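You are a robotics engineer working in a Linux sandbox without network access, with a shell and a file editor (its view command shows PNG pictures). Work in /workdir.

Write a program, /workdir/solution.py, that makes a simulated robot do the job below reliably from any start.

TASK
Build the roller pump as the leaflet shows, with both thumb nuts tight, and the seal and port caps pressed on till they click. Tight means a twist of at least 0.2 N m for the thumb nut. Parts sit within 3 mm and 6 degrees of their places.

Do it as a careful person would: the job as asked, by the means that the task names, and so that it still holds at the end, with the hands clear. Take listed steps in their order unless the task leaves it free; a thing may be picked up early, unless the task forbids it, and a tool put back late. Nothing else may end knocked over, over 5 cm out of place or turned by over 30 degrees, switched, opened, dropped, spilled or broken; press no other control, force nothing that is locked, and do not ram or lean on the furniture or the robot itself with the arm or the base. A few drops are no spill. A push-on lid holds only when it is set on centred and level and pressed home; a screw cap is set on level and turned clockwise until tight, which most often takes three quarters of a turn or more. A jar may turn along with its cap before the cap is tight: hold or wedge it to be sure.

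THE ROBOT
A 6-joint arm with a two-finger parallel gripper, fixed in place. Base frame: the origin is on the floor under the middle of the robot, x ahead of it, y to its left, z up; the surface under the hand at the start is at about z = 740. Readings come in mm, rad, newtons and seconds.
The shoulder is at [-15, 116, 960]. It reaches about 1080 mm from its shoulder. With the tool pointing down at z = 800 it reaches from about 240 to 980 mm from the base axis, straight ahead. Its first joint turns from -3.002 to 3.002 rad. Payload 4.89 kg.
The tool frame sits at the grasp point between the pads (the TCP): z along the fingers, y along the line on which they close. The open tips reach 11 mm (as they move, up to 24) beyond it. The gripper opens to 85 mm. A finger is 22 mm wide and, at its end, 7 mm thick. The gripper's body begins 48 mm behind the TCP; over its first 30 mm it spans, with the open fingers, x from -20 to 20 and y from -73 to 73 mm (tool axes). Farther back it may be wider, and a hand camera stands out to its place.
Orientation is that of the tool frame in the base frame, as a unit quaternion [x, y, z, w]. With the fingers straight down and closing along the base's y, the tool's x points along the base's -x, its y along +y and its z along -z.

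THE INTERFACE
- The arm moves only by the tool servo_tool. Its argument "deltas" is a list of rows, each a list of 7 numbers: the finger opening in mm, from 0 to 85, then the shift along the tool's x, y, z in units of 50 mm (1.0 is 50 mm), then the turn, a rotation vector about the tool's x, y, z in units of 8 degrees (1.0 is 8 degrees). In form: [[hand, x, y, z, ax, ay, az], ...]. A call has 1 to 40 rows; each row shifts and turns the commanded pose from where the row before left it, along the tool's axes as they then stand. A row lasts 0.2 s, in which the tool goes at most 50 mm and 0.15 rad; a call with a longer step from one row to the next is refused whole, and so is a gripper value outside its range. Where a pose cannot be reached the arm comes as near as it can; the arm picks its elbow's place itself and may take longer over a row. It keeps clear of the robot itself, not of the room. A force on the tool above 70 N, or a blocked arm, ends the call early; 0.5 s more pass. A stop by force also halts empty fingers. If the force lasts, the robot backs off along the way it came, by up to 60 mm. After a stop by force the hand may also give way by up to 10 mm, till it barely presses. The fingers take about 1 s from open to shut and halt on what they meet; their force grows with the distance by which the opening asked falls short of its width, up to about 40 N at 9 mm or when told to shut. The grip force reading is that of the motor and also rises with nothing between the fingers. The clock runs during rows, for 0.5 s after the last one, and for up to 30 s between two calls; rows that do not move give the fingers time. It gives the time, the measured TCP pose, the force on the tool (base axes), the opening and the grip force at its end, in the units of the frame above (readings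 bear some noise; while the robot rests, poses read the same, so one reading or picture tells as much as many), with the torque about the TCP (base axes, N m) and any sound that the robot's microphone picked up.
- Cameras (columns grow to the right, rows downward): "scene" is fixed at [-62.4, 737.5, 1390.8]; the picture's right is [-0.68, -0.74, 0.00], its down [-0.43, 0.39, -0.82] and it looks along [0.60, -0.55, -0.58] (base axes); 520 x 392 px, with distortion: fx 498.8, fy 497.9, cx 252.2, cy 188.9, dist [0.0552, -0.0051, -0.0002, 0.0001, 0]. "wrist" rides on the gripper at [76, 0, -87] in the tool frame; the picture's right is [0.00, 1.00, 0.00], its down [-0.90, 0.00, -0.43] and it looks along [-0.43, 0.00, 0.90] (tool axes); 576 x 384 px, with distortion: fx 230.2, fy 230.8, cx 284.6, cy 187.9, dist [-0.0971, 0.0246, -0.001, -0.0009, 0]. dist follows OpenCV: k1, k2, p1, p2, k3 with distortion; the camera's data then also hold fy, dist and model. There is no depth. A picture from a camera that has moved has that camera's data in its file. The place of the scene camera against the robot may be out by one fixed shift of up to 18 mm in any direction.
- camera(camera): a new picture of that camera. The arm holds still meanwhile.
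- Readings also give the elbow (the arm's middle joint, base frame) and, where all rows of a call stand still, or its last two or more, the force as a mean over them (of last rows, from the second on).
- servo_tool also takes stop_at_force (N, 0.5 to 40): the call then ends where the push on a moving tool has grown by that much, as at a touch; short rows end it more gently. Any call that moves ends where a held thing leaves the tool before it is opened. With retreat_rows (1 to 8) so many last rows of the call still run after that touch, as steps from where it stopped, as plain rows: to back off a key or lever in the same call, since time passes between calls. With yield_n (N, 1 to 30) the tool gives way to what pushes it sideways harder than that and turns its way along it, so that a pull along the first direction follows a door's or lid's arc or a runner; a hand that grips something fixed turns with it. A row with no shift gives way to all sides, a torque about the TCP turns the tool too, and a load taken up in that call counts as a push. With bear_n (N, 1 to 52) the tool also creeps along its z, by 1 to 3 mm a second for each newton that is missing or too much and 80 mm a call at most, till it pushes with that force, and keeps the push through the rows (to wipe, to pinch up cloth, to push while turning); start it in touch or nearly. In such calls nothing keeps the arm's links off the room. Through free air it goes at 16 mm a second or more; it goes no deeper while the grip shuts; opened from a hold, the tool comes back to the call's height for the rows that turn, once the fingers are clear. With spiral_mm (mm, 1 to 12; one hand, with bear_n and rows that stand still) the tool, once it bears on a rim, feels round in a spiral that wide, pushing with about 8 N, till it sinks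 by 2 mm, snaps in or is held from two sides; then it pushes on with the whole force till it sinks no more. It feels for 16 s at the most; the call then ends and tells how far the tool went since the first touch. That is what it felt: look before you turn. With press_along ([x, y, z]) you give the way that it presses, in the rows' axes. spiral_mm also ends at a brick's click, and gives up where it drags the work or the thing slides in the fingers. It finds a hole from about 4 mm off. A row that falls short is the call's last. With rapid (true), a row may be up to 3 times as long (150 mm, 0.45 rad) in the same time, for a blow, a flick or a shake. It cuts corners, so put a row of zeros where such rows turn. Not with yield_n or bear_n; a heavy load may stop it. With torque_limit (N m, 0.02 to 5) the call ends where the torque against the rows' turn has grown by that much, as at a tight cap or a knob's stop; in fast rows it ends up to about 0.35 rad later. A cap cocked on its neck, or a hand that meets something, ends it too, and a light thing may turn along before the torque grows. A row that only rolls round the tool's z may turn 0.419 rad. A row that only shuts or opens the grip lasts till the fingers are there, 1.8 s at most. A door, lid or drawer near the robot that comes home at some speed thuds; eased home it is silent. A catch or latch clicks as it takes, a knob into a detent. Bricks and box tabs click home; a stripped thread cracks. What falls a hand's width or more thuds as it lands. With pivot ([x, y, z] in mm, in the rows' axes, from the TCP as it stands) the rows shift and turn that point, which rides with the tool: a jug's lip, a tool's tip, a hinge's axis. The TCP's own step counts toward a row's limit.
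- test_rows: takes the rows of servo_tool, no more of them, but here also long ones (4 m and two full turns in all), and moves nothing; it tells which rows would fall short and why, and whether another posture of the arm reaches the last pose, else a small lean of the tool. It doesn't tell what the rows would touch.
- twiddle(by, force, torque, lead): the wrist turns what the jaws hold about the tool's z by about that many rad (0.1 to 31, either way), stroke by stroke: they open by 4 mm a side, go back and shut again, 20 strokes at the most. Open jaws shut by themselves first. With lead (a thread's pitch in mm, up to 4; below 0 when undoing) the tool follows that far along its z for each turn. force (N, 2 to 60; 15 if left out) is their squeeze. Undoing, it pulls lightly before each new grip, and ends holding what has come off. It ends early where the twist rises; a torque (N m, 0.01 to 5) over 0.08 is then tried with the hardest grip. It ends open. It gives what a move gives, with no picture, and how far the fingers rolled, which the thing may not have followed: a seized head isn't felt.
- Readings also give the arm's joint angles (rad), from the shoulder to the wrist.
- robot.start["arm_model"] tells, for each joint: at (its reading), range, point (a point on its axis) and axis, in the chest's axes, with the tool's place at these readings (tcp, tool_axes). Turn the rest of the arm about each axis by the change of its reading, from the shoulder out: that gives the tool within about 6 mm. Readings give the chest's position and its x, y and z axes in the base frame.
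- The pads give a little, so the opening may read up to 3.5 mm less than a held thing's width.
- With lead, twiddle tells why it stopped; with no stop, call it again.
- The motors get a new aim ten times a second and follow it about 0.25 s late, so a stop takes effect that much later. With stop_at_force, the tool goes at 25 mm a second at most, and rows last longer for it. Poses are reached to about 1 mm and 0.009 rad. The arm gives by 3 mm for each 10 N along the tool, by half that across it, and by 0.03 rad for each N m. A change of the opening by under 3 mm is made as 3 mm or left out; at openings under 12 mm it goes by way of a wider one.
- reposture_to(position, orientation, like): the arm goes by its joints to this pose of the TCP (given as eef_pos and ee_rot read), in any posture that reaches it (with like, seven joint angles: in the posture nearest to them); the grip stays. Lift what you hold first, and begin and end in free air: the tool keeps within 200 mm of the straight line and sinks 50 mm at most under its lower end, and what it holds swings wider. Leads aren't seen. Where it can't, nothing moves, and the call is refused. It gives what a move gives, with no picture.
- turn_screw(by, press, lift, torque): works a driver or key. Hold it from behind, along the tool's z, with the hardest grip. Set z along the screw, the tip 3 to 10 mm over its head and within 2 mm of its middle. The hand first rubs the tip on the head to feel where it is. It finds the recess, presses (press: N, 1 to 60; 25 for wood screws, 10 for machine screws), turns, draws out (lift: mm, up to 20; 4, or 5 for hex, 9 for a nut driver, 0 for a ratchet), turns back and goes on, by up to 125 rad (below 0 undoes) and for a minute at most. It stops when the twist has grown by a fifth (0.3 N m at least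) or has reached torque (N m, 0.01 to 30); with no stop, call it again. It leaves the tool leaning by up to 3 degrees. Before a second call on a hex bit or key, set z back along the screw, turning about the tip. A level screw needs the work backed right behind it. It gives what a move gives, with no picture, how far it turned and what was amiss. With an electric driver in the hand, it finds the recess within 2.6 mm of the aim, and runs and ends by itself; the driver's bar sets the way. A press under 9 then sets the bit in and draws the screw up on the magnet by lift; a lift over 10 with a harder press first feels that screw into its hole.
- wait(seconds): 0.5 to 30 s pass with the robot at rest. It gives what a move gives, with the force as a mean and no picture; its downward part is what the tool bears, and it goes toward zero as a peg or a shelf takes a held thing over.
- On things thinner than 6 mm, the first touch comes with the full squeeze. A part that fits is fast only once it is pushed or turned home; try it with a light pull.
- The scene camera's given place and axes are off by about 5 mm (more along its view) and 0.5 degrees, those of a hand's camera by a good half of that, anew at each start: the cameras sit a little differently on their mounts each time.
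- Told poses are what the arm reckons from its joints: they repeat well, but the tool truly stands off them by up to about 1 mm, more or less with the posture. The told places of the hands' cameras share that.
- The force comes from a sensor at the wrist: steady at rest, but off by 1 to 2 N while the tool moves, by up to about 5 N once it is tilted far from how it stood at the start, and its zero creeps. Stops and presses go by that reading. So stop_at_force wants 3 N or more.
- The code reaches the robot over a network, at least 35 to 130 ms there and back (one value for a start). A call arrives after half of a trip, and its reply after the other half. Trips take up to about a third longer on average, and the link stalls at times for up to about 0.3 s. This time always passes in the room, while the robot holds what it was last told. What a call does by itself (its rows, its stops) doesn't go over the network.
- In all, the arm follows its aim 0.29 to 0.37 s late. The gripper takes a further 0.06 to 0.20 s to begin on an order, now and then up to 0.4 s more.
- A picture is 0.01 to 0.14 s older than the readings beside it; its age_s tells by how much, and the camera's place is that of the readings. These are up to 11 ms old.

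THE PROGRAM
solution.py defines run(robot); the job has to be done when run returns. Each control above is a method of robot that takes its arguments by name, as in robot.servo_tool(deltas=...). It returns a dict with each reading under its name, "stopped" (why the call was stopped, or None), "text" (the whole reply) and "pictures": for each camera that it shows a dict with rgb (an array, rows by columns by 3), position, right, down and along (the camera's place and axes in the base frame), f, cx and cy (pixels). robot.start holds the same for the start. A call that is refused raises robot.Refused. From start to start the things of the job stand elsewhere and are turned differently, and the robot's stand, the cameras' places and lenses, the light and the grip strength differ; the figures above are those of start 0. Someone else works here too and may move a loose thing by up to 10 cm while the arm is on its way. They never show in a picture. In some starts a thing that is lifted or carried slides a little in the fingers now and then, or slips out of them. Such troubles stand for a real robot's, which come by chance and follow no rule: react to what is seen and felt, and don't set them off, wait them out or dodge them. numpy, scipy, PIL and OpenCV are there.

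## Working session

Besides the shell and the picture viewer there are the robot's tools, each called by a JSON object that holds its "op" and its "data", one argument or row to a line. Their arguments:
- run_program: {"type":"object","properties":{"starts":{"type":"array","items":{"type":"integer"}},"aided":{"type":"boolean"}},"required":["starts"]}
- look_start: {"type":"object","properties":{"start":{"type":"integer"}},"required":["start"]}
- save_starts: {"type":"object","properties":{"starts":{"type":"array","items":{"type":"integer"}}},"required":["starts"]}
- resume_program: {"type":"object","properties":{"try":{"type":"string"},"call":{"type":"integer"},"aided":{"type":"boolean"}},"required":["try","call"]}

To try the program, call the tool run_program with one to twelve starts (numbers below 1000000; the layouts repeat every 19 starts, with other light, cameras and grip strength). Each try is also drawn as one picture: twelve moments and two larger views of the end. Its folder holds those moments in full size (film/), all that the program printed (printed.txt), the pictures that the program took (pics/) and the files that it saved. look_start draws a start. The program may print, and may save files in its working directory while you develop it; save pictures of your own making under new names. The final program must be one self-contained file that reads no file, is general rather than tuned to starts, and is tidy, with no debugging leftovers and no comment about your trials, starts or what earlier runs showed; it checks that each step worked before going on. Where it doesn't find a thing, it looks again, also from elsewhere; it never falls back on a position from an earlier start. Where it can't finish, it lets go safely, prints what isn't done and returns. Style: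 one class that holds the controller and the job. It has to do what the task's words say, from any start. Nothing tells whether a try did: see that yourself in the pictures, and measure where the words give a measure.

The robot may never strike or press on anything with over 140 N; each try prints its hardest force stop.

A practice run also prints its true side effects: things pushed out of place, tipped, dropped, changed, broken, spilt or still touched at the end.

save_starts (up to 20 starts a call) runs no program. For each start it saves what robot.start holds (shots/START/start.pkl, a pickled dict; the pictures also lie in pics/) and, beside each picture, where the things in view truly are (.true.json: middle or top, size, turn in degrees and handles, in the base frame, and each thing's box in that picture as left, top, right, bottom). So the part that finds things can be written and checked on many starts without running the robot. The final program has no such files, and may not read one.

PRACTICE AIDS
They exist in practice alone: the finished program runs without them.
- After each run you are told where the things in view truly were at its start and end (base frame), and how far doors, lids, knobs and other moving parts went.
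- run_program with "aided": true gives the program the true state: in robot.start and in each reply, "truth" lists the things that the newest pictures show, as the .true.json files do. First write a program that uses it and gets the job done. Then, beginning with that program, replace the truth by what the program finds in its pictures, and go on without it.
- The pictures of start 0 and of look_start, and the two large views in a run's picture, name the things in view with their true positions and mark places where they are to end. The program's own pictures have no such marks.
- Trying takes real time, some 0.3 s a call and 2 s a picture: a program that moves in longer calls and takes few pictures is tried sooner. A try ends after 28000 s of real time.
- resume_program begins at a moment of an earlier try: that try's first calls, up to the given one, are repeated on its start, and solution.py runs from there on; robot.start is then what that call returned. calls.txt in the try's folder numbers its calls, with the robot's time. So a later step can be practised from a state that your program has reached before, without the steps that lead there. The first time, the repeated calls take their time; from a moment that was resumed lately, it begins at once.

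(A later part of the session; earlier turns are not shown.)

```bash
cd /workdir && cat src/c_robot.py | sed -n 1,520p
```

```text
# ---------------------------------------------------------------- the job

def step(shape, at, foot, entry, release, leeway, probe, force=15, clicks=False):
    """One part to put in, in the body's frame. foot: its height when home. entry: the height at which
    its foot first meets something. release: that at which it is let go, or up to leeway higher.
    probe: where its top is felt and pressed (x, y, height, opening). force: the hardest press."""
    return Record(kind=shape, at=at, foot=foot, entry=entry, release=release, leeway=leeway,
                  probe=probe, force=force, clicks=clicks)


LEAFLET_STEPS = (
    *(step(DOWEL, at, 24, BODY_TOP, 30, 6.5, (*at, 74, 0), 62) for at in DOWELS),
    step(BUSHING, (0, 0), 24, BODY_TOP, 33, 3.5, (0, 0, BODY_TOP, 0), 62),
    step(WEAR_PLATE, (0, 0), 38, STUD_TOP, 38, 3, (0, 18, 42, 0)),
    step(CAM_RING, (0, 0), 42, STUD_TOP, 42, 3, (24, 19, 66, 0)),
    step(ROTOR, (0, 0), 26, 66, 26, 4, (0, 0, 110, 0)),
    *(step(ROLLER, pocket, 42, 66, 54, 6, None) for pocket in (0, 1, 4, 2, 3)),
    step(COVER, (0, 0), 66, 110, 66, 3, (27, 18, 78, 0)),
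    *(step(WASHER, at, 78, STUD_TOP, 79, 4, (*at, 82, 12)) for at in STUDS),
    *(step(NUT, at, 82, STUD_TOP, 86, 7, (*at, 97, 0), 0) for at in STUDS),
    step(SEAL, (0, 0), 78.6, 110, 79, 4, (0, 0, 91.6, 16), 60, clicks=True),
    *(step(CAP, at, 45.2, PORT_TOP, 46, 5, (*at, 63.2, 0), 60, clicks=True) for at in PORTS))
THREAD_PITCH, NUT_TORQUE = 1.25, 0.35
ATTEMPTS = 8
NEAR_GRID = (-75, 75), (-130, 0, 130)  # spots of a search: how far ahead of its middle, and how far aside
TABLE_GRID = (-185, -25, 135), range(450, -601, -175)
WIDE_GRID = (-230, -100, 50, 200, 330), range(620, -800, -170)


class PumpBuilder:
    """Drives the arm and does the job. A step that goes amiss raises RuntimeError and is tried anew."""

    def __init__(self, robot):
        self.robot = robot
        self.shoulder = np.add(robot.start["chest position"], robot.start["arm_model"]["point"][0])
        self.reading, self.tool = robot.start, pose_of(robot.start)
        self.aim, self.hand = self.tool.copy(), min(85.0, robot.start["opening"])
        self.mount = np.eye(4)
        self.table, self.table_colour = 740.0, None
        self.body = self.held = None
        self.to_do, self.fixed, self.loose, self.lost = list(LEAFLET_STEPS), [], [], []
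        self.stock, self.misses, self.strayed = None, [], set()
        self.surveys, self.clicked = 0, False

    # ------------------------------------------------------------ moving

    def read(self, reply):
        self.reading, self.tool = reply, pose_of(reply)
        self.clicked |= bool(re.search("heard.*(snap|click)", reply["text"]))
        if self.held:
            self.held.thing.pose = self.tool @ self.held.offset
            if reply["opening"] < self.held.width - 4 or "left the tool" in (reply["stopped"] or ""):
                self.held.width = 0
                raise RuntimeError(f"the {self.held.thing.kind.name} slipped")

    def follow(self, poses, **options):
        """Sends the tool through the poses, one a row; tells whether it got to the last."""
        for first in range(0, len(poses), 40):
            part = poses[first:first + 40]
            steps = [inverse(before) @ after for before, after in zip([self.aim, *part], part)]
            rows = [[self.hand, *(each[:3, 3] / 50), *(rotation_of(each) / np.radians(8))] for each in steps]
            self.aim = part[-1]
            self.read(self.robot.servo_tool(deltas=np.array(rows).tolist(), **options))
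            if self.reading["stopped"]:
                return False
        return True

    def route(self, corners, stride):
        """Rows through the corners, eased at each."""
        poses = []
        for start, goal in zip(corners, corners[1:]):
            samples = between(self.shoulder, start, goal, np.linspace(0, 1, 9))
            turn = 8 * max(length(rotation_of(inverse(a) @ b)) for a, b in zip(samples, samples[1:]))
            rows = max(length(goal[:3, 3] - start[:3, 3]) / stride, turn / 0.12)
            if rows > 0.002:
                count = int(np.ceil(rows)) + 2
                pace = np.minimum(3, np.minimum(np.arange(count) + 1, count - np.arange(count)))
                poses += between(self.shoulder, start, goal, np.cumsum(pace) / pace.sum())
        return poses + [corners[-1]]

    def move(self, *corners, stride=15):
        """Moves through free air."""
        for _ in range(3):
            arrived = self.follow(self.route([self.aim, *corners], stride))
            miss = inverse(self.aim) @ self.tool
            if arrived and length(miss[:3, 3]) < 2.5 and length(rotation_of(miss)) < 0.018:
                self.aim = between(self.shoulder, self.aim, self.tool, [0.3])[0]
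                return
            self.aim, corners = self.tool.copy(), corners[-1:]
            if not arrived:
                break
        raise RuntimeError(f"the arm didn't get there: {self.reading['stopped']}")

    def settle(self, goal, point):
        """Works the play out of the joints, till a point of the tool stands right over its goal."""
        for _ in range(4):
            twist = rotation_of(goal @ inverse(self.tool))
            twist *= 0.7 * (length(twist) > 0.008)
            miss = carry(goal, point) - carry(self.tool, point)
            if length(miss[:2]) < 0.4 and not twist.any():
                break
            pivot = shifted(*carry(self.aim, point))
            self.follow([shifted(*miss[:2]) @ pivot @ turned(*twist) @ inverse(pivot) @ self.aim] * 2)

    def feel_along(self, way, force, stride=3.0):
        """Goes this way till the tool meets something; tells whether it did."""
        start, count = self.aim, int(length(way) / stride) + 1
        if self.follow([shifted(*way * (i + 1) / count) @ start for i in range(count)], stop_at_force=force):
            return False
        self.aim = shifted(*way * ((self.tool[:3, 3] - start[:3, 3]) @ way) / (way @ way)) @ start
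        return True

    def rise(self, height):
        self.move(shifted(z=height) @ self.aim, stride=10)

    def set_hand(self, opening):
        self.hand = opening
        self.follow([self.aim])

    def tip_height(self):
        return self.tool[2, 3] - tip_reach(self.reading["opening"]) - self.table

    # ------------------------------------------------------------ keeping clear

    def everything(self):
        """All known things, and the room over the pump while a tall part that may stand there is missing."""
        astray = self.stock and not self.held and any(map(self.lacking, (CAM_RING, ROTOR, COVER)))
        return self.fixed + self.loose + [Record(kind=HEAP, pose=self.body.pose)] * bool(astray)

    def gaps(self, poses, opening, things=None, load=None):
        """How far the hand and the arm stay from everything at these poses; None if out of reach."""
        things = self.everything() if things is None else things
        postures = [posture(self.shoulder, pose) for pose in poses]
        if not all(each.reachable for each in postures):
            return None
        points = hand_kind(round(opening)).points
        points = points if load is None else np.vstack([points, load])
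        hand, links = np.vstack([carry(pose, points) for pose in poses]), np.vstack([p.links for p in postures])
        return np.r_[np.minimum(distance(things, hand), hand[:, 2] - self.table),
                     np.minimum(distance(things, links, 99), links[:, 2] - self.table) - 58]

    def has_room(self, poses, opening, least, things=None, load=None):
        gaps = self.gaps(poses, opening, things, load)
        return gaps is not None and gaps.min() > least

    def best_pose(self, choices, opening, least, back_off=0, things=None):
        """Of (pose, label) pairs the one with most room and little turning, or None if none has room."""
        best, roll = (np.inf, None), posture(self.shoulder, self.tool).roll
        for pose, label in choices:
            poses = [shifted(z=z) @ pose for z in (2, 17, 35)]
            poses += [pose @ shifted(z=-back_off * share) for share in (0.4, 1) if back_off]
            if self.has_room(poses[:1], opening, least, things) and self.has_room(poses, opening, least, things):
                gaps, stance = self.gaps(poses, opening, things), posture(self.shoulder, pose)
                cost = ((9 - gaps).clip(0) ** 2).sum() + 30 * abs(stance.roll - roll) + 40 * abs(stance.roll)
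                cost += 3 * max(0, stance.span - 760)
                best = min(best, (cost, (pose, label)), key=lambda entry: entry[0])
        return best[1]

    def travel(self, goal, opening=None):
        """Goes up, across and down to the goal, as low as is safe. Empty fingers take the opening."""
        width, load, hang = max(self.hand, opening or 0), None, 25
        if self.held:
            width, load = self.reading["opening"], carry(inverse(self.tool), points_of(self.held.thing))
            hang = max(hang, -(load @ self.tool[2, :3]).min())
            load = np.vstack([load, load - self.bite() * self.tool[2, :3]])
        height = max(self.aim[2, 3], goal[2, 3], self.table + 100 + hang if apart(self.aim, goal) > 40 else 0)
        for extra, inward in sorted(product(range(0, 200, 15), (0, 60, 130)), key=sum):
            ends = [shifted(z=height + extra - pose[2, 3]) @ pose for pose in (self.aim, goal)]
            drawn = [shifted(*inward * unit((self.shoulder - end[:3, 3])[:2])) @ end for end in ends if inward]
            corners = [self.within_reach(ends[0], self.aim), *drawn, self.within_reach(ends[1], goal)]
            if self.has_room([corners[0], *self.route(corners, 25)], width, 6, load=load):
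                if opening is not None and opening != self.hand:
                    self.move(corners[0], stride=30)
                    self.hand = opening
                self.move(*corners, goal, stride=30 if self.held else 45)
                return
        raise RuntimeError("no free way there")

    def within_reach(self, high, low):
        """The highest pose from one down to the other that the arm reaches."""
        return next((pose for pose in np.linspace(high, low, 8) if posture(self.shoulder, pose).reachable), low)

    def bite(self):
        """How far the held thing reaches in between the fingers, and so how far it may slide down."""
        load = carry(inverse(self.tool), points_of(self.held.thing))
        return np.clip(tip_reach(self.reading["opening"]) - load[:, 2].min(), 8, 22)

    # ------------------------------------------------------------ looking

    def photo(self):
        picture = self.robot.camera(camera="wrist")["pictures"]["wrist"]
        return make_view(picture, self.tool, self.reading["opening"], self.mount)

    def look_at(self, spot, away=245, yaws=(0, 0.8, -0.8), leans=(0, 0.25, 0.5)):
        """A picture of the spot from the first pose that has room; a list, empty if none has."""
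        sight = carry(turned(y=-0.26), UP)
        for lean, farther, yaw in product(leans, (0, 45) if self.stock else (0,), yaws):
            pose = turned(z=yaw) @ turned(y=-lean) @ DOWN
            pose = shifted(*(spot - carry(pose, CAMERA_AT + (away + farther) * sight))) @ pose
            if self.has_room([pose], 0, 15) and posture(self.shoulder, pose).span < 795:
                self.travel(pose, 0)
                return [self.photo()]
        return []

    def find_large(self, views, shape, centre, half):
        """The best fitting fixture of a kind in the pictures, or None."""
        things = [Record(kind=shape, pose=pose, rest=shape.rests[0])
                  for pose in scan(views, shape, shape.rests[0], centre, half, self.table)[:6]]
        for thing in things:
            thing.share = fit(views, thing, [], [5, 5, 0, 0, 0, 0.05], reaches=(6, 4, 2.5, 2))
            thing.share *= tint_share(views, thing, [], self.table_colour) > 0.4
        best = max(things, key=lambda thing: thing.share, default=None)
        return best if best and best.share > 0.3 else None

    def get_bearings(self):
        """Finds the pump body and the fixtures from high up, and calibrates the camera on the body."""
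        views, centre, half = [], self.shoulder[:2] + [680, 100], np.array([400, 720])
        for radii, angles in (((480, 720), (0.75, 0.15, -0.45)), ((380, 620), (-0.75, -0.15, 0.45, 1.0))):
            for row, radius in enumerate(radii):
                for angle in angles[::-1 if row else 1]:
                    place = self.shoulder[:2] + radius * np.array([np.cos(angle), np.sin(angle)])
                    self.hand = 0
                    self.move(shifted(*place, self.table + 310) @ DOWN, stride=45)
                    views.append(self.photo())
            self.table_colour = np.median(np.vstack([view.image[150:210, 150:420] for view in views]), (0, 1))
            self.body = self.find_large(views, BODY, centre, half)
            if self.body:
                break
        else:
            raise RuntimeError("the pump body is nowhere to be seen")
        behind = self.body.pose[:2, 3] + [210, 0], np.array([150, 450])
        self.fixed = [thing for thing in (self.body, self.find_large(views, LEAFLET, *behind)) if thing]
        self.calibrate(views)
        self.fixed += filter(None, (self.find_large(views, shape, centre, half) for shape in (TRAY, STAND)))

    def calibrate(self, far_views):
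        """Fits the body and the camera's mount to pictures from all round, and feels the body's height."""
        views = []
        for along, yaw, away, lean in ((0, 0, 240, 0.35), (90, -0.8, 260, 0), (0, -1.6, 200, 0), (-60, -2.3, 200, 0),
                                       (-110, 0, 200, 0), (110, 0, 200, 0), (-90, 0.8, 260, 0), (60, 2.3, 200, 0),
                                       (0, 1.6, 200, 0)):
            views += self.look_at(carry(self.body.pose, [along, 0, BODY_TOP]), away, (yaw,), (lean, 0.3))
        slack, mount_slack = [5, 5, 2, 0, 0, 0.05], [4, 4, 3, 0.01, 0.01, 0.01]
        if fit(views, self.body, [], slack, None, (8, 6, 4, 2.5, 1.5), mount_slack) < LIKELY:
            raise RuntimeError("the pump body doesn't show clearly")
        self.table = self.body.pose[2, 3]
        self.table += self.feel_top(0, 20, BODY_TOP, 0) - BODY_TOP
        self.rise(30)
        self.body.pose[2, 3], slack[2] = self.table, 0
        for view in far_views:
            view.pose = view.told @ inverse(views[0].told) @ views[0].pose
        fit(views + far_views, self.body, [], slack, None, (2.5, 2.5, 1.5), mount_slack)
        self.mount = inverse(views[0].told) @ views[0].pose
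        around = carry(self.body.pose, [(x, y, 0) for x in range(-300, 300, 10) for y in range(-200, 100, 10)])
        self.table_colour = np.median(colours(views, around, self.fixed), 0)

    def look_closer(self, thing, far_views=()):
        """Judges a doubtful thing anew, by close pictures from several sides."""
        sides = ((1.5, 1), (0.5, 0), (-0.5, 0), (-1.5, -1)) if thing.rest == "askew" else ((0.7, 0), (-0.7, 0))
< truncated lines 262-272 >
...   return False

    def is_scenery(self, thing):
        """Whether the first pictures show the same in this place, though all parts of the kind then lay elsewhere."""
        places = [place for shape, place in self.stock.parts if shape is thing.kind] if self.stock else []
        if len(places) < thing.kind.count or length(places - middle_of(thing)).min() < 12:
            return False
        then = Record(kind=thing.kind, pose=thing.pose, rest=thing.rest)
        return judge(self.stock.views, then, self.stock.fixtures, self.table_colour) > 0.55 * thing.share

    def times_missed(self, thing, within=4):
        return sum(length(middle_of(thing) - miss) < within for miss in self.misses)

    def is_credible(self, thing):
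        return (thing.share > SURE or self.times_missed(thing) < 2) and not self.is_scenery(thing)

    def confirmed(self, found, wanted, views, least, suspicious):
        """So many of the finds as are wanted, the best after a closer look at the doubtful ones."""
        checked = []
        for thing in islice(filter(self.is_credible, found), wanted + 3):
            if sum(other.share > SURE for other in checked) < wanted:
                if thing.share < SURE or suspicious:
                    self.look_closer(thing, views)
                steel = thing.kind in (DOWEL, ROLLER) and thing.rest != "askew"
                if thing.share > (least if steel else LIKELY) and self.is_credible(thing):
                    thing.share -= 0.05 * self.times_missed(thing)
                    checked.append(thing)
        return distinct(checked)[:wanted]

    def survey(self, centre, grid, sought=None, least=LIKELY):
        """Looks at the table round the centre, each time from another side, and notes the parts there.
        The sought kind may rest in any way; least is how sure a steel rod has to be. Gives the pictures."""
        spots = [np.r_[centre + [x, y], self.table] for row, x in enumerate(grid[0]) for y in grid[1][::(-1) ** row]]
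        leaflet = [thing for thing in self.fixed if thing.kind is LEAFLET]
        spots = np.array([spot for spot in spots if distance(leaflet, spot[None])[0] > -30]).reshape(-1, 3)
        if sought and len(spots):
            spots[distance([self.body], spots) < 20, 2] += BODY_TOP
        yaws, self.surveys = np.roll([0, 0.6, -0.6], self.surveys), self.surveys + 1
        views = [view for spot in spots for view in self.look_at(spot, yaws=yaws)]
        if not views:
            return views
        scene = (spots[:, :2].min(0) - 110, spots[:, :2].max(0) + 130), self.table, self.table_colour
        for thing in self.loose:
            in_view = length((middle_of(thing) - spots)[:, :2]).min() < 125
            if in_view and not self.still_there(thing, views, least=0.55 * thing.share):
                self.lose(thing)
        for shape in filter(self.lacking, PARTS):
            known, wanted = self.fixed + self.loose, self.lacking(shape)
            found = detect(views, shape, wanted, known, *scene, self.is_credible)
            if shape is sought:
                found = distinct(found + detect_askew(views, shape, known, *scene, self.open_places(shape)))
            self.loose += self.confirmed(found, wanted, views, least, shape is sought)
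        return views

    def take_stock(self):
        """Surveys the table. The plate rest's wide-set ribs lie under the washers, its close-set ones under the plate."""
        views = self.survey(self.body.pose[:2, 3], TABLE_GRID)
        self.stock = Record(views=views, fixtures=list(self.fixed),
                            parts=[(thing.kind, middle_of(thing)) for thing in self.loose])
        for stand in (thing for thing in self.fixed if thing.kind is STAND):
            lead = sum(carry(inverse(stand.pose), middle_of(thing))[0] * (1 if thing.kind is WEAR_PLATE else -1)
                       for thing in self.loose
                       if thing.kind in (WEAR_PLATE, WASHER) and distance([stand], middle_of(thing)[None])[0] < 20)
            stand.pose = stand.pose @ turned(z=np.pi * (lead < 0))

    def all_but(self, thing):
        return [other for other in self.fixed + self.loose if other is not thing]

    def lacking(self, shape):
        return max(0, shape.count - sum(thing.kind is shape for thing in self.fixed + self.loose))

    def forget(self, thing):
        self.loose = [other for other in self.loose if other is not thing]

    def lose(self, thing):
        self.forget(thing)
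        self.lost.append(thing)

    def miss(self, thing):
        """Notes that the thing couldn't be taken where it seemed to be."""
        self.misses.append(middle_of(thing))
        self.lose(thing)

    def is_on_pump(self, thing):
        x, y, z = carry(inverse(self.body.pose), points_of(thing)).T
        return bool(((np.abs(x) < 107) & (np.abs(y) < 45) & (z > BODY_TOP - 3)).any())

    def look_for_lost(self):
        """Looks for each lost thing round where it was last known to be."""
        for thing in list(self.lost):
            self.strayed.add(thing.kind.name)
            if self.lacking(thing.kind):
                self.survey(middle_of(thing)[:2], NEAR_GRID, thing.kind)
            self.lost = [other for other in self.lost if other is not thing]

    def find(self, shape):
        """A loose part of the kind, first of all one that lies on the pump. It is looked for ever more widely."""
        self.look_for_lost()
        for grid, least in ((None, None), (TABLE_GRID, LIKELY), (WIDE_GRID, LIKELY), (TABLE_GRID, FAINT)):
            if least == FAINT:
                self.misses = []
            if grid:
                self.survey(self.body.pose[:2, 3], grid, shape, least)
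            found = [thing for thing in self.loose if thing.kind is shape]
            if found:
                return max(found, key=lambda thing: (self.is_on_pump(thing), thing.share))
        raise LookupError(f"the {shape.name} is nowhere to be seen")

    # ------------------------------------------------------------ taking and putting down

    def headings(self, thing, count):
        """So many yaws all round, squared up with the thing or, if it is round, with its nearest neighbour."""
        if thing.kind.fold != 1:
            above = middle_of(thing)[None] + 5 * UP
            thing = min((other for other in self.fixed + self.loose if other.kind.tops),
                        key=lambda other: distance([other], above, 99)[0])
        return yaw_of(thing.pose) + np.linspace(0, TURN, count, False)

    def lying_grips(self, thing):
        """Grips with the hand leaning toward the thing's top, from which it can be stood up; then upright
        ones, by its sides and by its ends. Gives each batch with its width."""
        shape, (width, heights) = thing.kind, thing.kind.grip
        along = heights[0] + 4 if shape is ROTOR else max(16, shape.height / 2)
        middle, depth = shape.height / 2, min(shape.solids[0, 3] - 1.5, 11) * UP
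        ends = [thing.pose]
        if shape.rests is ROLLS and shape is not ROTOR:
            ends.append(thing.pose @ shifted(z=shape.height) @ turned(x=np.pi))

        def grips(spots, lean, offset, rolls=(0, np.pi), across=width, swings=(0,)):
            return across, [(tips_at(carry(pose, spot * UP) - depth, np.arctan2(*-pose[1::-1, 2]) + swing, lean, offset,
                                     across) @ turned(z=roll), pose)
                            for pose, spot, swing, roll in product(ends, spots, swings, rolls)]

        for lean, roll in ((0.87, 0), (0.78, 0), (0.7, np.pi)):
            yield grips([along], lean, 11, [roll])
        if shape is ROTOR:
            yield grips([54, 3], 0, 0)
            return
        for spots in ([middle], [middle / 2, 1.5 * middle], [-2, 2 * middle + 2]):
            yield grips(spots, 0, 0)
        for lean, offset in ((0, 0), (0, 5), (0, 9), (0.35, 9)):
            yield grips([middle], lean, offset, across=shape.height, swings=(TURN / 4, -TURN / 4))

    def standing_grips(self, thing):
        """Grips from straight above, then off the middle of the pads, then with the hand leaning."""
        shape, (width, heights) = thing.kind, thing.kind.grip
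        offsets = ((5, -5), (7.5, -7.5)) if shape is ROLLER else ((0,), (4, -4))
        ways = [(0, height, each) for each in offsets for height in heights]
        ways += [(side * lean, max(heights[0], (11 - offset) * np.sin(lean) + 0.6), (side * offset,))
                 for lean, offset in ((0.3, 5), (0.15, -7.5), (0.5, 5), (0.7, 5)) for side in (1, -1)]
        foot, yaws = thing.pose[:3, 3], self.headings(thing, 2 if shape.fold == 1 else 24)
        if thing.rest == "inverted":
            offset, foot = 5 * (shape is NUT), foot - shape.height * UP
            ways = [(side * 0.78, 9.5 - 0.75 * offset, (side * offset,)) for side in (1, -1)]
        for lean, height, each in ways:
            if height < shape.height - 2.5:
                yield width, [(tips_at(foot + height * UP, yaw, lean, offset, width), thing.pose)
                              for yaw in yaws for offset in each]

    def other_grips(self, thing):
        """Grips across any two opposite faces, however the thing rests; the deepest first."""
        for bite, leans, (face, width, closings) in product((12, 5, 2.5), ((0,), (0.4, -0.4), (0.75, -0.75)),
                                                            faces_of(thing)):
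            for stations in ((0,), (0.6, -0.6), (1, -1)):
                tools = [pinch(face, width, *way, bite) for way in product(closings, leans, stations)]
                yield width, [(tool, thing.pose) for tool in tools
                              if ways_to_rest(thing.kind, inverse(thing.pose) @ tool)]

    def plan_grip(self, thing):
        """The handiest grip with room round it: the tool's pose, the width and the opening before; or None."""
        usual = {"askew": [], "edgewise": [], "lying": [self.lying_grips]}.get(thing.rest, [self.standing_grips])
        for grips, least in product([*usual, self.other_grips], (2.2, 1.2)):
            for (width, choices), spare in product(grips(thing), (16, 10, 7)):
                lower = shifted(z=tip_reach(width) - tip_reach(width + spare))
                best = self.best_pose([(tool @ lower, pose) for tool, pose in choices], width + spare, least, 45)
                if best:
                    thing.pose = best[1]
                    return best[0] @ inverse(lower), width, width + spare
        return None

    def drag(self, thing):
        """Presses the shut finger tips on the middle of a thing and draws it to where there is more room, and nearer
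        the arm if it is far out. If it can, it draws a lying thing lengthwise and tips over one that stands on edge.
        Tells whether there was room to."""
        def cost(shift):
            reach = length((top + shift - self.shoulder)[:2])
            amiss = max(0, reach - 800, 450 - reach, self.body.pose[0, 3] - 180 - (top + shift)[0])
            crosswise = length(np.cross(thing.pose[:3, 2], unit(shift))) * {"lying": 15, "edgewise": 60}.get(thing.rest, 0)
            room = min(30, distance(others, points + shift, 30).min())
            return 0.3 * amiss + 0.05 * length(shift) + crosswise - room

        others, points, top = self.all_but(thing), points_of(thing), middle_of(thing)
        top[2] = points[length((points - top)[:, :2]) < 6, 2].max()
        tightest = min(0, distance(others, points).min()) - 0.5
        yaws = np.r_[self.headings(thing, 24), np.arctan2(*thing.pose[1::-1, 2]) + [0, np.pi]]
        for shift in sorted((far * turned(z=yaw)[:3, 0] for far in (40, 80, 150) for yaw in yaws), key=cost):
            path = np.linspace(0 * shift, shift, int(length(shift) / 6))
            if distance(others, np.vstack([points + UP + each for each in path])).min() < tightest:
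                continue
            for lean, swing in product((0, 0.35, 0.55, 0.7), np.array([2, 0, 1, 3]) * TURN / 4):
                start = tips_at(top, np.arctan2(shift[1], shift[0]) + swing, lean, 11 * (lean > 0), 0)
                if self.has_room([shifted(*each) @ start for each in (30 * UP, *path)], 0, 1.5, others):
                    self.travel(shifted(z=30) @ start, 0)
                    self.miss(thing)
                    if self.feel_along(-UP * (45 if thing.kind.tops else 33), 6):
                        self.follow([shifted(z=-1) @ self.aim])
                    self.feel_along(shift, 25, 5)
                    thing.pose = shifted(*(self.tool - start)[:2, 3]) @ thing.pose
                    self.rise(40)
                    return True
        return False

    def pick(self, thing, tool, width, opening):
        """Looks at the thing from close by, takes it, checks its width and lifts it."""
        grip = inverse(thing.pose) @ tool
        self.travel(tool @ shifted(z=-45), opening)
        if not self.still_there(thing, [self.photo()], 3) and not self.times_missed(thing):
            self.miss(thing)
            raise RuntimeError(f"the {thing.kind.name} isn't where it was")
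        tool = thing.pose @ grip
        self.move(tool @ shifted(z=-30))
        self.settle(tool @ shifted(z=-30), [0, 0, 24])
        self.feel_along(tool[:3, 2] * (tool[:3, 2] @ (tool[:3, 3] - self.tool[:3, 3])), 7, 5)
        for squeeze in (width - 7, 0) if abs(tool[2, 1]) > 0.1 and width > 10 else (0,):
            if length(tool[:3, 3] - self.tool[:3, 3]) < 3.5 and self.reading["opening"] > width - 3.5:
                self.set_hand(squeeze)
        if self.hand or abs(self.reading["opening"] - width) > 2.5:
            self.miss(thing)
            self.set_hand(opening)
            self.move(tool @ shifted(z=-45))
            raise RuntimeError(f"the fingers missed the {thing.kind.name}")
        self.forget(thing)
        self.held = Record(thing=thing, offset=squared_up(thing, self.tool), width=self.reading["opening"])
        if thing.kind is NUT and self.job_under(thing):
            self.unscrew()
        self.rise(20)

    def check_held(self, view):
        """Takes into account how the held thing has slid, if the picture shows that it has; tells how far."""
        held = self.held.thing
        slack = [3, 0.5, 3, 0.02, 0.1, 0.02] if held.kind.fold == 1 else [2, 0.3, 2, 0, 0.05, 0]
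        fits = [Record(kind=held.kind, pose=shifted(z=-drop) @ held.pose) for drop in (0, *np.arange(7, self.bite(), 4))]
        for each in fits:
            each.share = fit([view], each, self.fixed, slack, self.tool @ shifted(z=18), (6, 4, 2.5, 1.5, 1.5))
        seen = max(fits, key=lambda each: each.share - 0.3 * (each is not fits[0]))
        before, now = (carry(thing.pose, held.kind.edges[:, :3]) for thing in (held, seen))
        shown = visible(view, before, [held], held)
        moved = length(project(view, now) - project(view, before))[shown]
        if seen.share < (LIKELY if seen is fits[0] else SURE) or (moved > 2.5).sum() <= 0.2 * len(moved):
```

```bash
cd /workdir && sed -n 258,276p src/c_robot.py; echo ......; sed -n 520,915p src/c_robot.py
```

```text
    def look_closer(self, thing, far_views=()):
        """Judges a doubtful thing anew, by close pictures from several sides."""
        sides = ((1.5, 1), (0.5, 0), (-0.5, 0), (-1.5, -1)) if thing.rest == "askew" else ((0.7, 0), (-0.7, 0))
        views = [view for yaws in sides for view in self.look_at(middle_of(thing), 190, yaws)]
        views += far_views if len(views) < len(sides) else ()
        identify(views, thing, self.all_but(thing), self.table_colour, 2 + (thing.rest == "askew"))

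    def still_there(self, thing, views, slack=2, least=FAINT):
        """Fits a loose thing to new pictures, if they show it."""
        before = thing.pose
        if judge(views, thing, self.all_but(thing), self.table_colour, slack) > max(FAINT, least):
            return True
        thing.pose = before
        return False

    def is_scenery(self, thing):
        """Whether the first pictures show the same in this place, though all parts of the kind then lay elsewhere."""
        places = [place for shape, place in self.stock.parts if shape is thing.kind] if self.stock else []
......
        if seen.share < (LIKELY if seen is fits[0] else SURE) or (moved > 2.5).sum() <= 0.2 * len(moved):
            return 0.0
        self.held.offset, held.pose = inverse(self.tool) @ seen.pose, seen.pose
        return length(now - before).max()

    def let_go(self, spare=7):
        thing, width, self.held = self.held.thing, self.held.width, None
        self.set_hand(min(85, width + spare))
        return thing

    def free_spots(self):
        """Spots on the table, well within reach and clear of everything, the nearest first."""
        spots = self.body.pose[:3, 3] + [(x, y, 0) for x in range(-180, 121, 40) for y in range(-440, 401, 40)]
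        room = distance(self.fixed + self.loose, spots, 99) > 45
        spots = spots[room & (np.abs(length((spots - self.shoulder)[:, :2]) - 640) < 180)]
        return spots[np.argsort(length(spots - self.tool[:3, 3]))]

    def plan_set_down(self):
        """The tool's pose that puts the held thing on the table, and its rest there: upright if the grip allows,
        else so that there is room to turn it further."""
        shape, hold, opening = self.held.thing.kind, inverse(self.held.offset), self.reading["opening"] + 9
        points = np.vstack([skin(shape.solids, 8), carry(hold @ shifted(z=1), skin(hand_solids(opening)[:2], 20))])
        for rest, resting in [*ways_to_rest(shape, hold), ("askew", DOWN @ self.held.offset)]:
            resting = shifted(*-carry(resting, shape.solids[0, :3])[:2], -carry(resting, points)[:, 2].min()) @ resting
            for spot in self.free_spots():
                poses = [shifted(*spot) @ turned(z=yaw) @ resting for yaw in np.linspace(0, TURN, 12, False)]
                choices = [(pose @ hold, None) for pose in poses
                           if distance(self.fixed + self.loose, carry(pose, points)).min() > 18
                           and self.can_turn_further(Record(kind=shape, pose=pose, rest=rest))]
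                best = self.best_pose(choices, opening, 2.5, 45)
                if best:
                    return best[0], rest
        raise RuntimeError(f"no room to put the {shape.name} down")

    def can_turn_further(self, thing):
        """Whether there is room for the leaning grip that a thing needs unless it is upright."""
        if thing.rest not in ("lying", "inverted"):
            return True
        grips = self.lying_grips(thing) if thing.rest == "lying" else self.standing_grips(thing)
        return any(self.best_pose(choices, width + 12, 2.2, 45) for width, choices in islice(grips, 2))

    def set_down(self):
        """Puts the held thing on the table, upright if the grip allows, and looks how it has come to rest."""
        shape, (tool, rest) = self.held.thing.kind, self.plan_set_down()
        self.travel(shifted(z=self.bite() + 8) @ tool)
        self.feel_along(-UP * (self.bite() + 18), 4, 1.5)
        thing = self.let_go(9)
        thing.rest = rest
        if rest != "askew":
            thing.pose[2, 3] = self.table + rest_pose(shape, rest)[2, 3]
        self.loose.append(thing)
        self.move(self.aim @ shifted(z=-45))
        if rest in ("askew", *likely_rests(shape)):
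            self.look_closer(thing)
            if thing.share < LIKELY:
                self.lose(thing)

    def neighbours(self, thing):
        """The loose things close to this one, the closest first."""
        gaps = [(distance([other], points_of(thing)).min(), other) for other in self.loose if other is not thing]
        return [other for gap, other in sorted(gaps, key=lambda entry: entry[0]) if gap < 22]

    def obstacles(self, wanted):
        """The other loose things that lie on the wanted part or on the pump."""
        riders = [other for other in self.neighbours(wanted) if wanted.kind.tops or other.kind.tops
                  if distance([wanted], middle_of(other)[None] - 12 * UP)[0] < 3
                  and middle_of(other)[2] > middle_of(wanted)[2] + 3]
        return riders + [other for other in self.loose if other is not wanted and self.is_on_pump(other)]

    def fetch(self, wanted):
        """Takes the part in an upright grip, or else does something toward that: stands it up, clears other things
        away or drags it. Tells whether it is now held."""
        first = (self.obstacles(wanted) or [wanted])[0]
        if self.times_missed(first, 15) % 3 == 2 and not self.is_on_pump(first) and self.drag(first):
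            return False
        for thing in [first, *self.neighbours(first)]:
            grip = self.plan_grip(thing)
            if grip:
                self.pick(thing, *grip)
                if thing is wanted and thing.rest != "askew" and self.held.offset[2, 2] < -0.995:
                    return True
                self.set_down()
                return False
        if not self.drag(first):
            self.miss(first)
            raise RuntimeError(f"no room to take the {first.kind.name}")
        return False

    # ------------------------------------------------------------ putting in

    def push(self, lowest, most):
        """Presses down in small steps, keeping the side load off, till the tips are this low, the force
        is this high or something clicks. Gives how low the tips got and leaves the tool unloaded."""
        start, hold, zero = self.aim, self.tool[:2, 3], np.array(self.reading["force"]) * [1, 1, 0]
        pan = posture(self.shoulder, start).pan
        side, depth, load = np.zeros(2), 0.0, 0.0
        while load < most and self.tip_height() > lowest and not self.clicked and depth < 60:
            depth += np.clip(0.35 * (most - load), 1, 3)
            goal = shifted(*(side - 0.05 * load * np.array([np.cos(pan), np.sin(pan)])), -depth) @ start
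            wiggle = [shifted(*xy) @ goal for xy in ((1, 0), (0, 1), (-1, 0), (0, -1))] if load > 0.55 * most else []
            if not self.follow(wiggle + [goal] * 2):
                self.aim = self.tool.copy()
                return self.tip_height()
            force = self.reading["force"] - zero
            side += 0.5 * (hold - self.tool[:2, 3]) + 0.06 * force[:2]
            load = force[2]
        reached = self.tip_height()
        self.follow(self.route([self.aim, shifted(z=self.tool[2, 3] + 0.5 - start[2, 3]) @ start], 8))
        return reached

    def bear(self, **options):
        """Lets the tool bear down by itself, then takes the load off."""
        self.follow([self.aim] * 6, **options)
        self.aim = shifted(z=-0.4 * max(0, self.reading["force"][2])) @ self.tool
        self.follow([self.tool] * 2)

    def over_pump(self, point, opening, above):
        """Takes the finger tips so far above a point of the pump; gives the tool's pose with the tips at it."""
        choices = [(tips_at(point, yaw, 0, 0, opening), None) for yaw in self.headings(self.body, 24)]
        best = self.best_pose(choices, opening, 0.5, things=self.fixed)
        if best is None:
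            raise RuntimeError("no room for the fingers over the pump")
        self.travel(shifted(z=above) @ best[0], opening)
        self.settle(shifted(z=above) @ best[0], [0, 0, 24])
        return best[0]

    def feel_top(self, x, y, height, opening):
        """Feels with the finger tips how high the pump is at this place of the body."""
        self.over_pump(carry(self.body.pose, [x, y, height + 3]), opening, 14)
        self.feel_along(-25 * UP, 4, 2)
        return self.tip_height()

    def rotor(self):
        return next(thing for thing in self.fixed if thing.kind is ROTOR)

    def place_of(self, job):
        """The pose that the part has when it is home."""
        if job.kind is not ROLLER:
            return self.body.pose @ shifted(*job.at, job.foot)
        angle = wrapped(yaw_of(inverse(self.body.pose) @ self.rotor().pose), TURN / 5) + job.at * TURN / 5
        return self.body.pose @ turned(z=angle) @ shifted(14.7 + 0.3 * np.cos(angle), 0, job.foot)

    def open_places(self, shape):
        """Poses that a part of the kind would have if it had fallen into its place, or part of the way."""
        return [shifted(z=proud) @ self.place_of(job) @ turned(z=yaw)
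                for job in self.to_do if job.kind is shape and shape is self.to_do[0].kind
                for proud in np.arange(0, job.entry - job.foot + 1, 7)
                for yaw in ((0, 0.42, -0.42) if shape is ROTOR else (0,))]

    def job_under(self, thing):
        """The step in whose place a loose part sits, well past its entry, or None."""
        for job in self.to_do:
            if job.kind is thing.kind and job.kind is self.to_do[0].kind:
                off = inverse(self.place_of(job)) @ thing.pose
                highest = {ROLLER.name: 4, ROTOR.name: 8}.get(job.kind.name, job.entry - job.foot - 4)
                if (length(off[:2, 3]) < 3.5 and off[2, 3] < highest and off[2, 2] > 0.96 and
                        (job.kind.fold != 1 or off[0, 0] > 0.96)):
                    return job
        return None

    def insert(self, job):
        """Carries the held part over its place and lowers it in, feeling for the way if it must."""
        def tool_at(height, place):
            return shifted(z=height - job.foot) @ place @ inverse(self.held.offset)

        def to_go():
            return self.held.thing.pose[2, 3] - self.table - job.release

        places = [self.place_of(job) @ turned(z=yaw) for yaw in np.linspace(0, TURN, job.kind.fold or 36, False)]
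        for _ in range(3):
            best = self.best_pose([(tool_at(job.release, place), place) for place in places],
                                  self.held.width + 7, 0.3, things=self.fixed)
            if best is None:
                raise RuntimeError(f"no room to put the {job.kind.name} in with this grip")
            self.travel(tool_at(job.entry + 6 + self.bite(), best[1]))
            view = self.photo()
            if self.check_held(view) < 3:
                break
        seen = Record(kind=BODY, pose=self.body.pose)
        fit([view], seen, self.fixed[1:] + [self.held.thing], [0.5, 0.5, 0, 0, 0, 0], reaches=(2.5, 1.5))
        place = seen.pose @ inverse(self.body.pose) @ best[1]
        self.move(tool_at(job.entry + 4, place))
        self.settle(tool_at(job.entry + 4, place), self.held.offset[:3, 3])
        self.clicked = False
        stuck = 0
        while to_go() > job.leeway:
            before = to_go()
            if stuck == 0:
                self.feel_along(-UP * (before + (0 if job.kind in (ROLLER, BUSHING) else 3)), 6)
            elif stuck == 1:
                self.bear(bear_n=10)
                if to_go() > job.leeway:
                    self.check_held(self.photo())
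            elif stuck < 4:
                self.bear(bear_n=20 if job.kind in (DOWEL, BUSHING) else 11, spiral_mm=4)
            else:
                raise RuntimeError(f"the {job.kind.name} won't go in")
            stuck = 0 if stuck and to_go() < before - 1.5 else stuck + 1

    def twiddle(self, sense, goal, **options):
        """Turns the gripped nut along its thread till the wrist's stop has this in it; tells whether it did."""
        self.held = None
        for _ in range(5):
            self.read(self.robot.twiddle(by=31 * sense, lead=THREAD_PITCH * sense, **options))
            self.aim, self.hand = self.tool.copy(), self.reading["opening"]
            if goal in (self.reading["stopped"] or ""):
                return True
        return False

    def unscrew(self):
        """Takes the held nut off its stud."""
        held = self.held
        if not self.twiddle(-1, "off"):
            self.lose(held.thing)
            raise RuntimeError("the thumb nut won't come off")
        self.set_hand(0)
        self.held = held

    def note_rotor_turn(self, angle):
        for thing in self.fixed:
            if thing.kind in (ROTOR, ROLLER):
                thing.pose = self.body.pose @ turned(z=angle) @ inverse(self.body.pose) @ thing.pose

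    def look_into_ring(self, side):
        """A picture of the rotor from the side of this pose, to which the rotor's turn is fitted."""
        rotor, offset = self.rotor(), side[:3, 3] - self.body.pose[:3, 3]
        yaw = np.arctan2(-offset[1], -offset[0])
        views = self.look_at(carry(rotor.pose, 40 * UP), 185, wrapped(yaw + np.array([0, 0.6, -0.6, 1.2, -1.2])))
        others, found = [other for other in self.all_but(rotor) if other.kind is not ROLLER], []
        for turn in (0, 0.25, -0.25, 0.5, -0.5):
            seen = Record(kind=ROTOR, pose=rotor.pose @ turned(z=turn))
            share = fit(views, seen, others, [0.3, 0.3, 0, 0, 0, 0.1]) - 0.1 * bool(turn)
            found.append((share, yaw_of(inverse(rotor.pose) @ seen.pose)))
        self.note_rotor_turn(max(found)[1])
        return views

    def pocket_is_full(self, job):
        """Whether a roller's grey top shows in the pocket, where else the brass wear plate does."""
        views = self.look_into_ring(self.place_of(job))
        top = np.vstack([arc(radius, ROLLER.height + 0.2)[:, :3] for radius in (1.5, 3, 4)])
        roller = Record(kind=ROLLER, pose=self.place_of(job))
        return tint_share(views, roller, self.fixed, self.table_colour, top) > 0.45

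    def true_rotor(self):
        """Turns the rotor by its shaft till its pockets stand as the leaflet shows them."""
        for _ in range(3):
            self.look_into_ring(self.tool @ shifted(x=CAMERA_AT[0]))
            askew = wrapped(yaw_of(inverse(self.body.pose) @ self.rotor().pose), TURN / 5)
            if abs(askew) < 0.035:
                return
            shaft = carry(self.body.pose, [0, 0, 100])
            tool = self.over_pump(shaft, 26, 20)
            self.move(tool)
            self.settle(tool, [0, 0, 24])
            self.set_hand(0)
            self.move(self.aim @ turned(z=askew))
            self.set_hand(26)
            self.rise(20)
            self.note_rotor_turn(-askew)

    def ring_is_ready(self):
        """Trues the rotor and tells whether all its pockets are full. Those that aren't are to be filled again."""
        self.true_rotor()
        empty = [job for job in LEAFLET_STEPS if job.kind is ROLLER and not self.pocket_is_full(job)]
        for job in empty:
            gone = min((thing for thing in self.fixed if thing.kind is ROLLER),
                       key=lambda thing: apart(thing.pose, self.place_of(job)))
            self.fixed = [thing for thing in self.fixed if thing is not gone]
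        self.to_do = empty + self.to_do
        return not empty

    def press_home(self, job, proud):
        """Feels how far the part stands too high, and presses it down if it does or has yet to click."""
        x, y, height, opening = job.probe
        proud = self.feel_top(x, y, height + proud, opening) - height
        for _ in range(3):
            if job.force and proud > -2 and not self.clicked and (proud > 1 or job.clicks):
                proud = self.push(height - 2 if job.clicks else height + 0.3, job.force) - height
        self.rise(15)
        return proud

    def drive_home(self, job, thing, fast=True):
        """Drives home a part that is in its place and checks that it is home. If not, it is loose again."""
        home = self.place_of(job)
        proud = 0 if job.kind in (NUT, ROLLER) else max(0, thing.pose[2, 3] - home[2, 3])
        thing.pose = shifted(z=proud) @ home
        self.lose(thing)
        self.fixed.append(thing)
        try:
            proud = self.press_home(job, proud) if job.probe else 0 if self.pocket_is_full(job) else -np.inf
        finally:
            self.fixed.pop()
        if proud < -2:
            self.misses.append(middle_of(thing))
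            raise RuntimeError(f"the {job.kind.name} isn't in its place")
        thing.pose = shifted(z=max(0, proud)) @ home
        self.lost.pop()
        if not fast or proud > (0.8 if job.clicks and not self.clicked else 2):
            thing.rest, thing.share = "stuck", 1.0
            self.loose.append(thing)
            raise RuntimeError(f"the {job.kind.name} isn't home")
        self.fixed.append(thing)
        self.loose = [other for other in self.loose if not is_double(other, [thing])]
        self.to_do = [other for other in self.to_do if other is not job]

    def seat(self, job):
        """Lets go of the part that has gone in, a dowel once it sticks and a nut once it is tight."""
        thing, fast = self.held.thing, True
        if job.kind is DOWEL:
            self.push(self.tip_height() - 7, 18)
        self.lost.append(thing)
        if job.kind is NUT:
            fast = self.twiddle(1, "torque asked", torque=NUT_TORQUE)
        else:
            self.let_go()
        self.rise(12)
        self.lost.pop()
        self.drive_home(job, thing, fast)

    # ------------------------------------------------------------ the whole job

    def recover(self):
        """After a mishap: gets the hand up and empty."""
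        self.aim = self.tool.copy()
        self.rise(max(10, self.table + 150 - self.tool[2, 3]))
        if self.held and self.reading["opening"] < 2.5:
            self.lose(self.held.thing)
            self.held = None
        if self.held:
            self.held.width = self.reading["opening"]
            self.set_down()

    def persist(self, action, *arguments):
        """Tries the action till it works."""
        for failures in range(ATTEMPTS):
            try:
                if failures:
                    self.recover()
                return action(*arguments)
            except (RuntimeError, self.robot.Refused) as trouble:
                print(f"{trouble}; trying again")
        raise LookupError("too many attempts failed")

    def put_in(self, job):
        """Puts in a part of the job's kind. One that has fallen into a place of its kind is left there."""
        for _ in range(12):
            self.look_for_lost()
            if job.kind is ROLLER and ROLLER.name in self.strayed and self.pocket_is_full(job):
                return self.drive_home(job, Record(kind=ROLLER))
            part = self.find(job.kind)
            if part.kind is not NUT and part.rest != "stuck" and self.job_under(part):
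                return self.drive_home(self.job_under(part), part)
            if job.kind is COVER and not any(map(self.is_on_pump, self.loose)) and not self.ring_is_ready():
                return None
            if self.fetch(part):
                self.insert(job)
                return self.seat(job)
        raise RuntimeError(f"no good grip on the {job.kind.name}")

    def do(self, job):
        self.clicked = False
        if job.kind is ROLLER and job.at == 0:
            self.persist(self.true_rotor)
        self.persist(self.put_in, job)

    def withdraw(self):
        """Leaves the hand empty and well above the work."""
        for action in (self.recover, self.lower_and_open, lambda: self.rise(80)):
            try:
                action()
            except (RuntimeError, self.robot.Refused) as trouble:
                print(trouble)
                self.aim = self.tool.copy()

    def lower_and_open(self):
        """Lets go of what can't be put down properly, as low as it gets."""
        if self.held:
            self.held.width = 0
            self.feel_along(-UP * self.tip_height(), 4)
            self.held = None
            self.set_hand(85)

    def build(self):
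        try:
            self.persist(self.get_bearings)
            self.persist(self.take_stock)
            while self.to_do:
                self.do(self.to_do[0])
            print("The pump is built.")
        except LookupError as trouble:
            print(f"Stopped: {trouble}. Not put in: {', '.join(job.kind.name for job in self.to_do)}.")
        self.withdraw()


def run(robot):
    PumpBuilder(robot).build()
```

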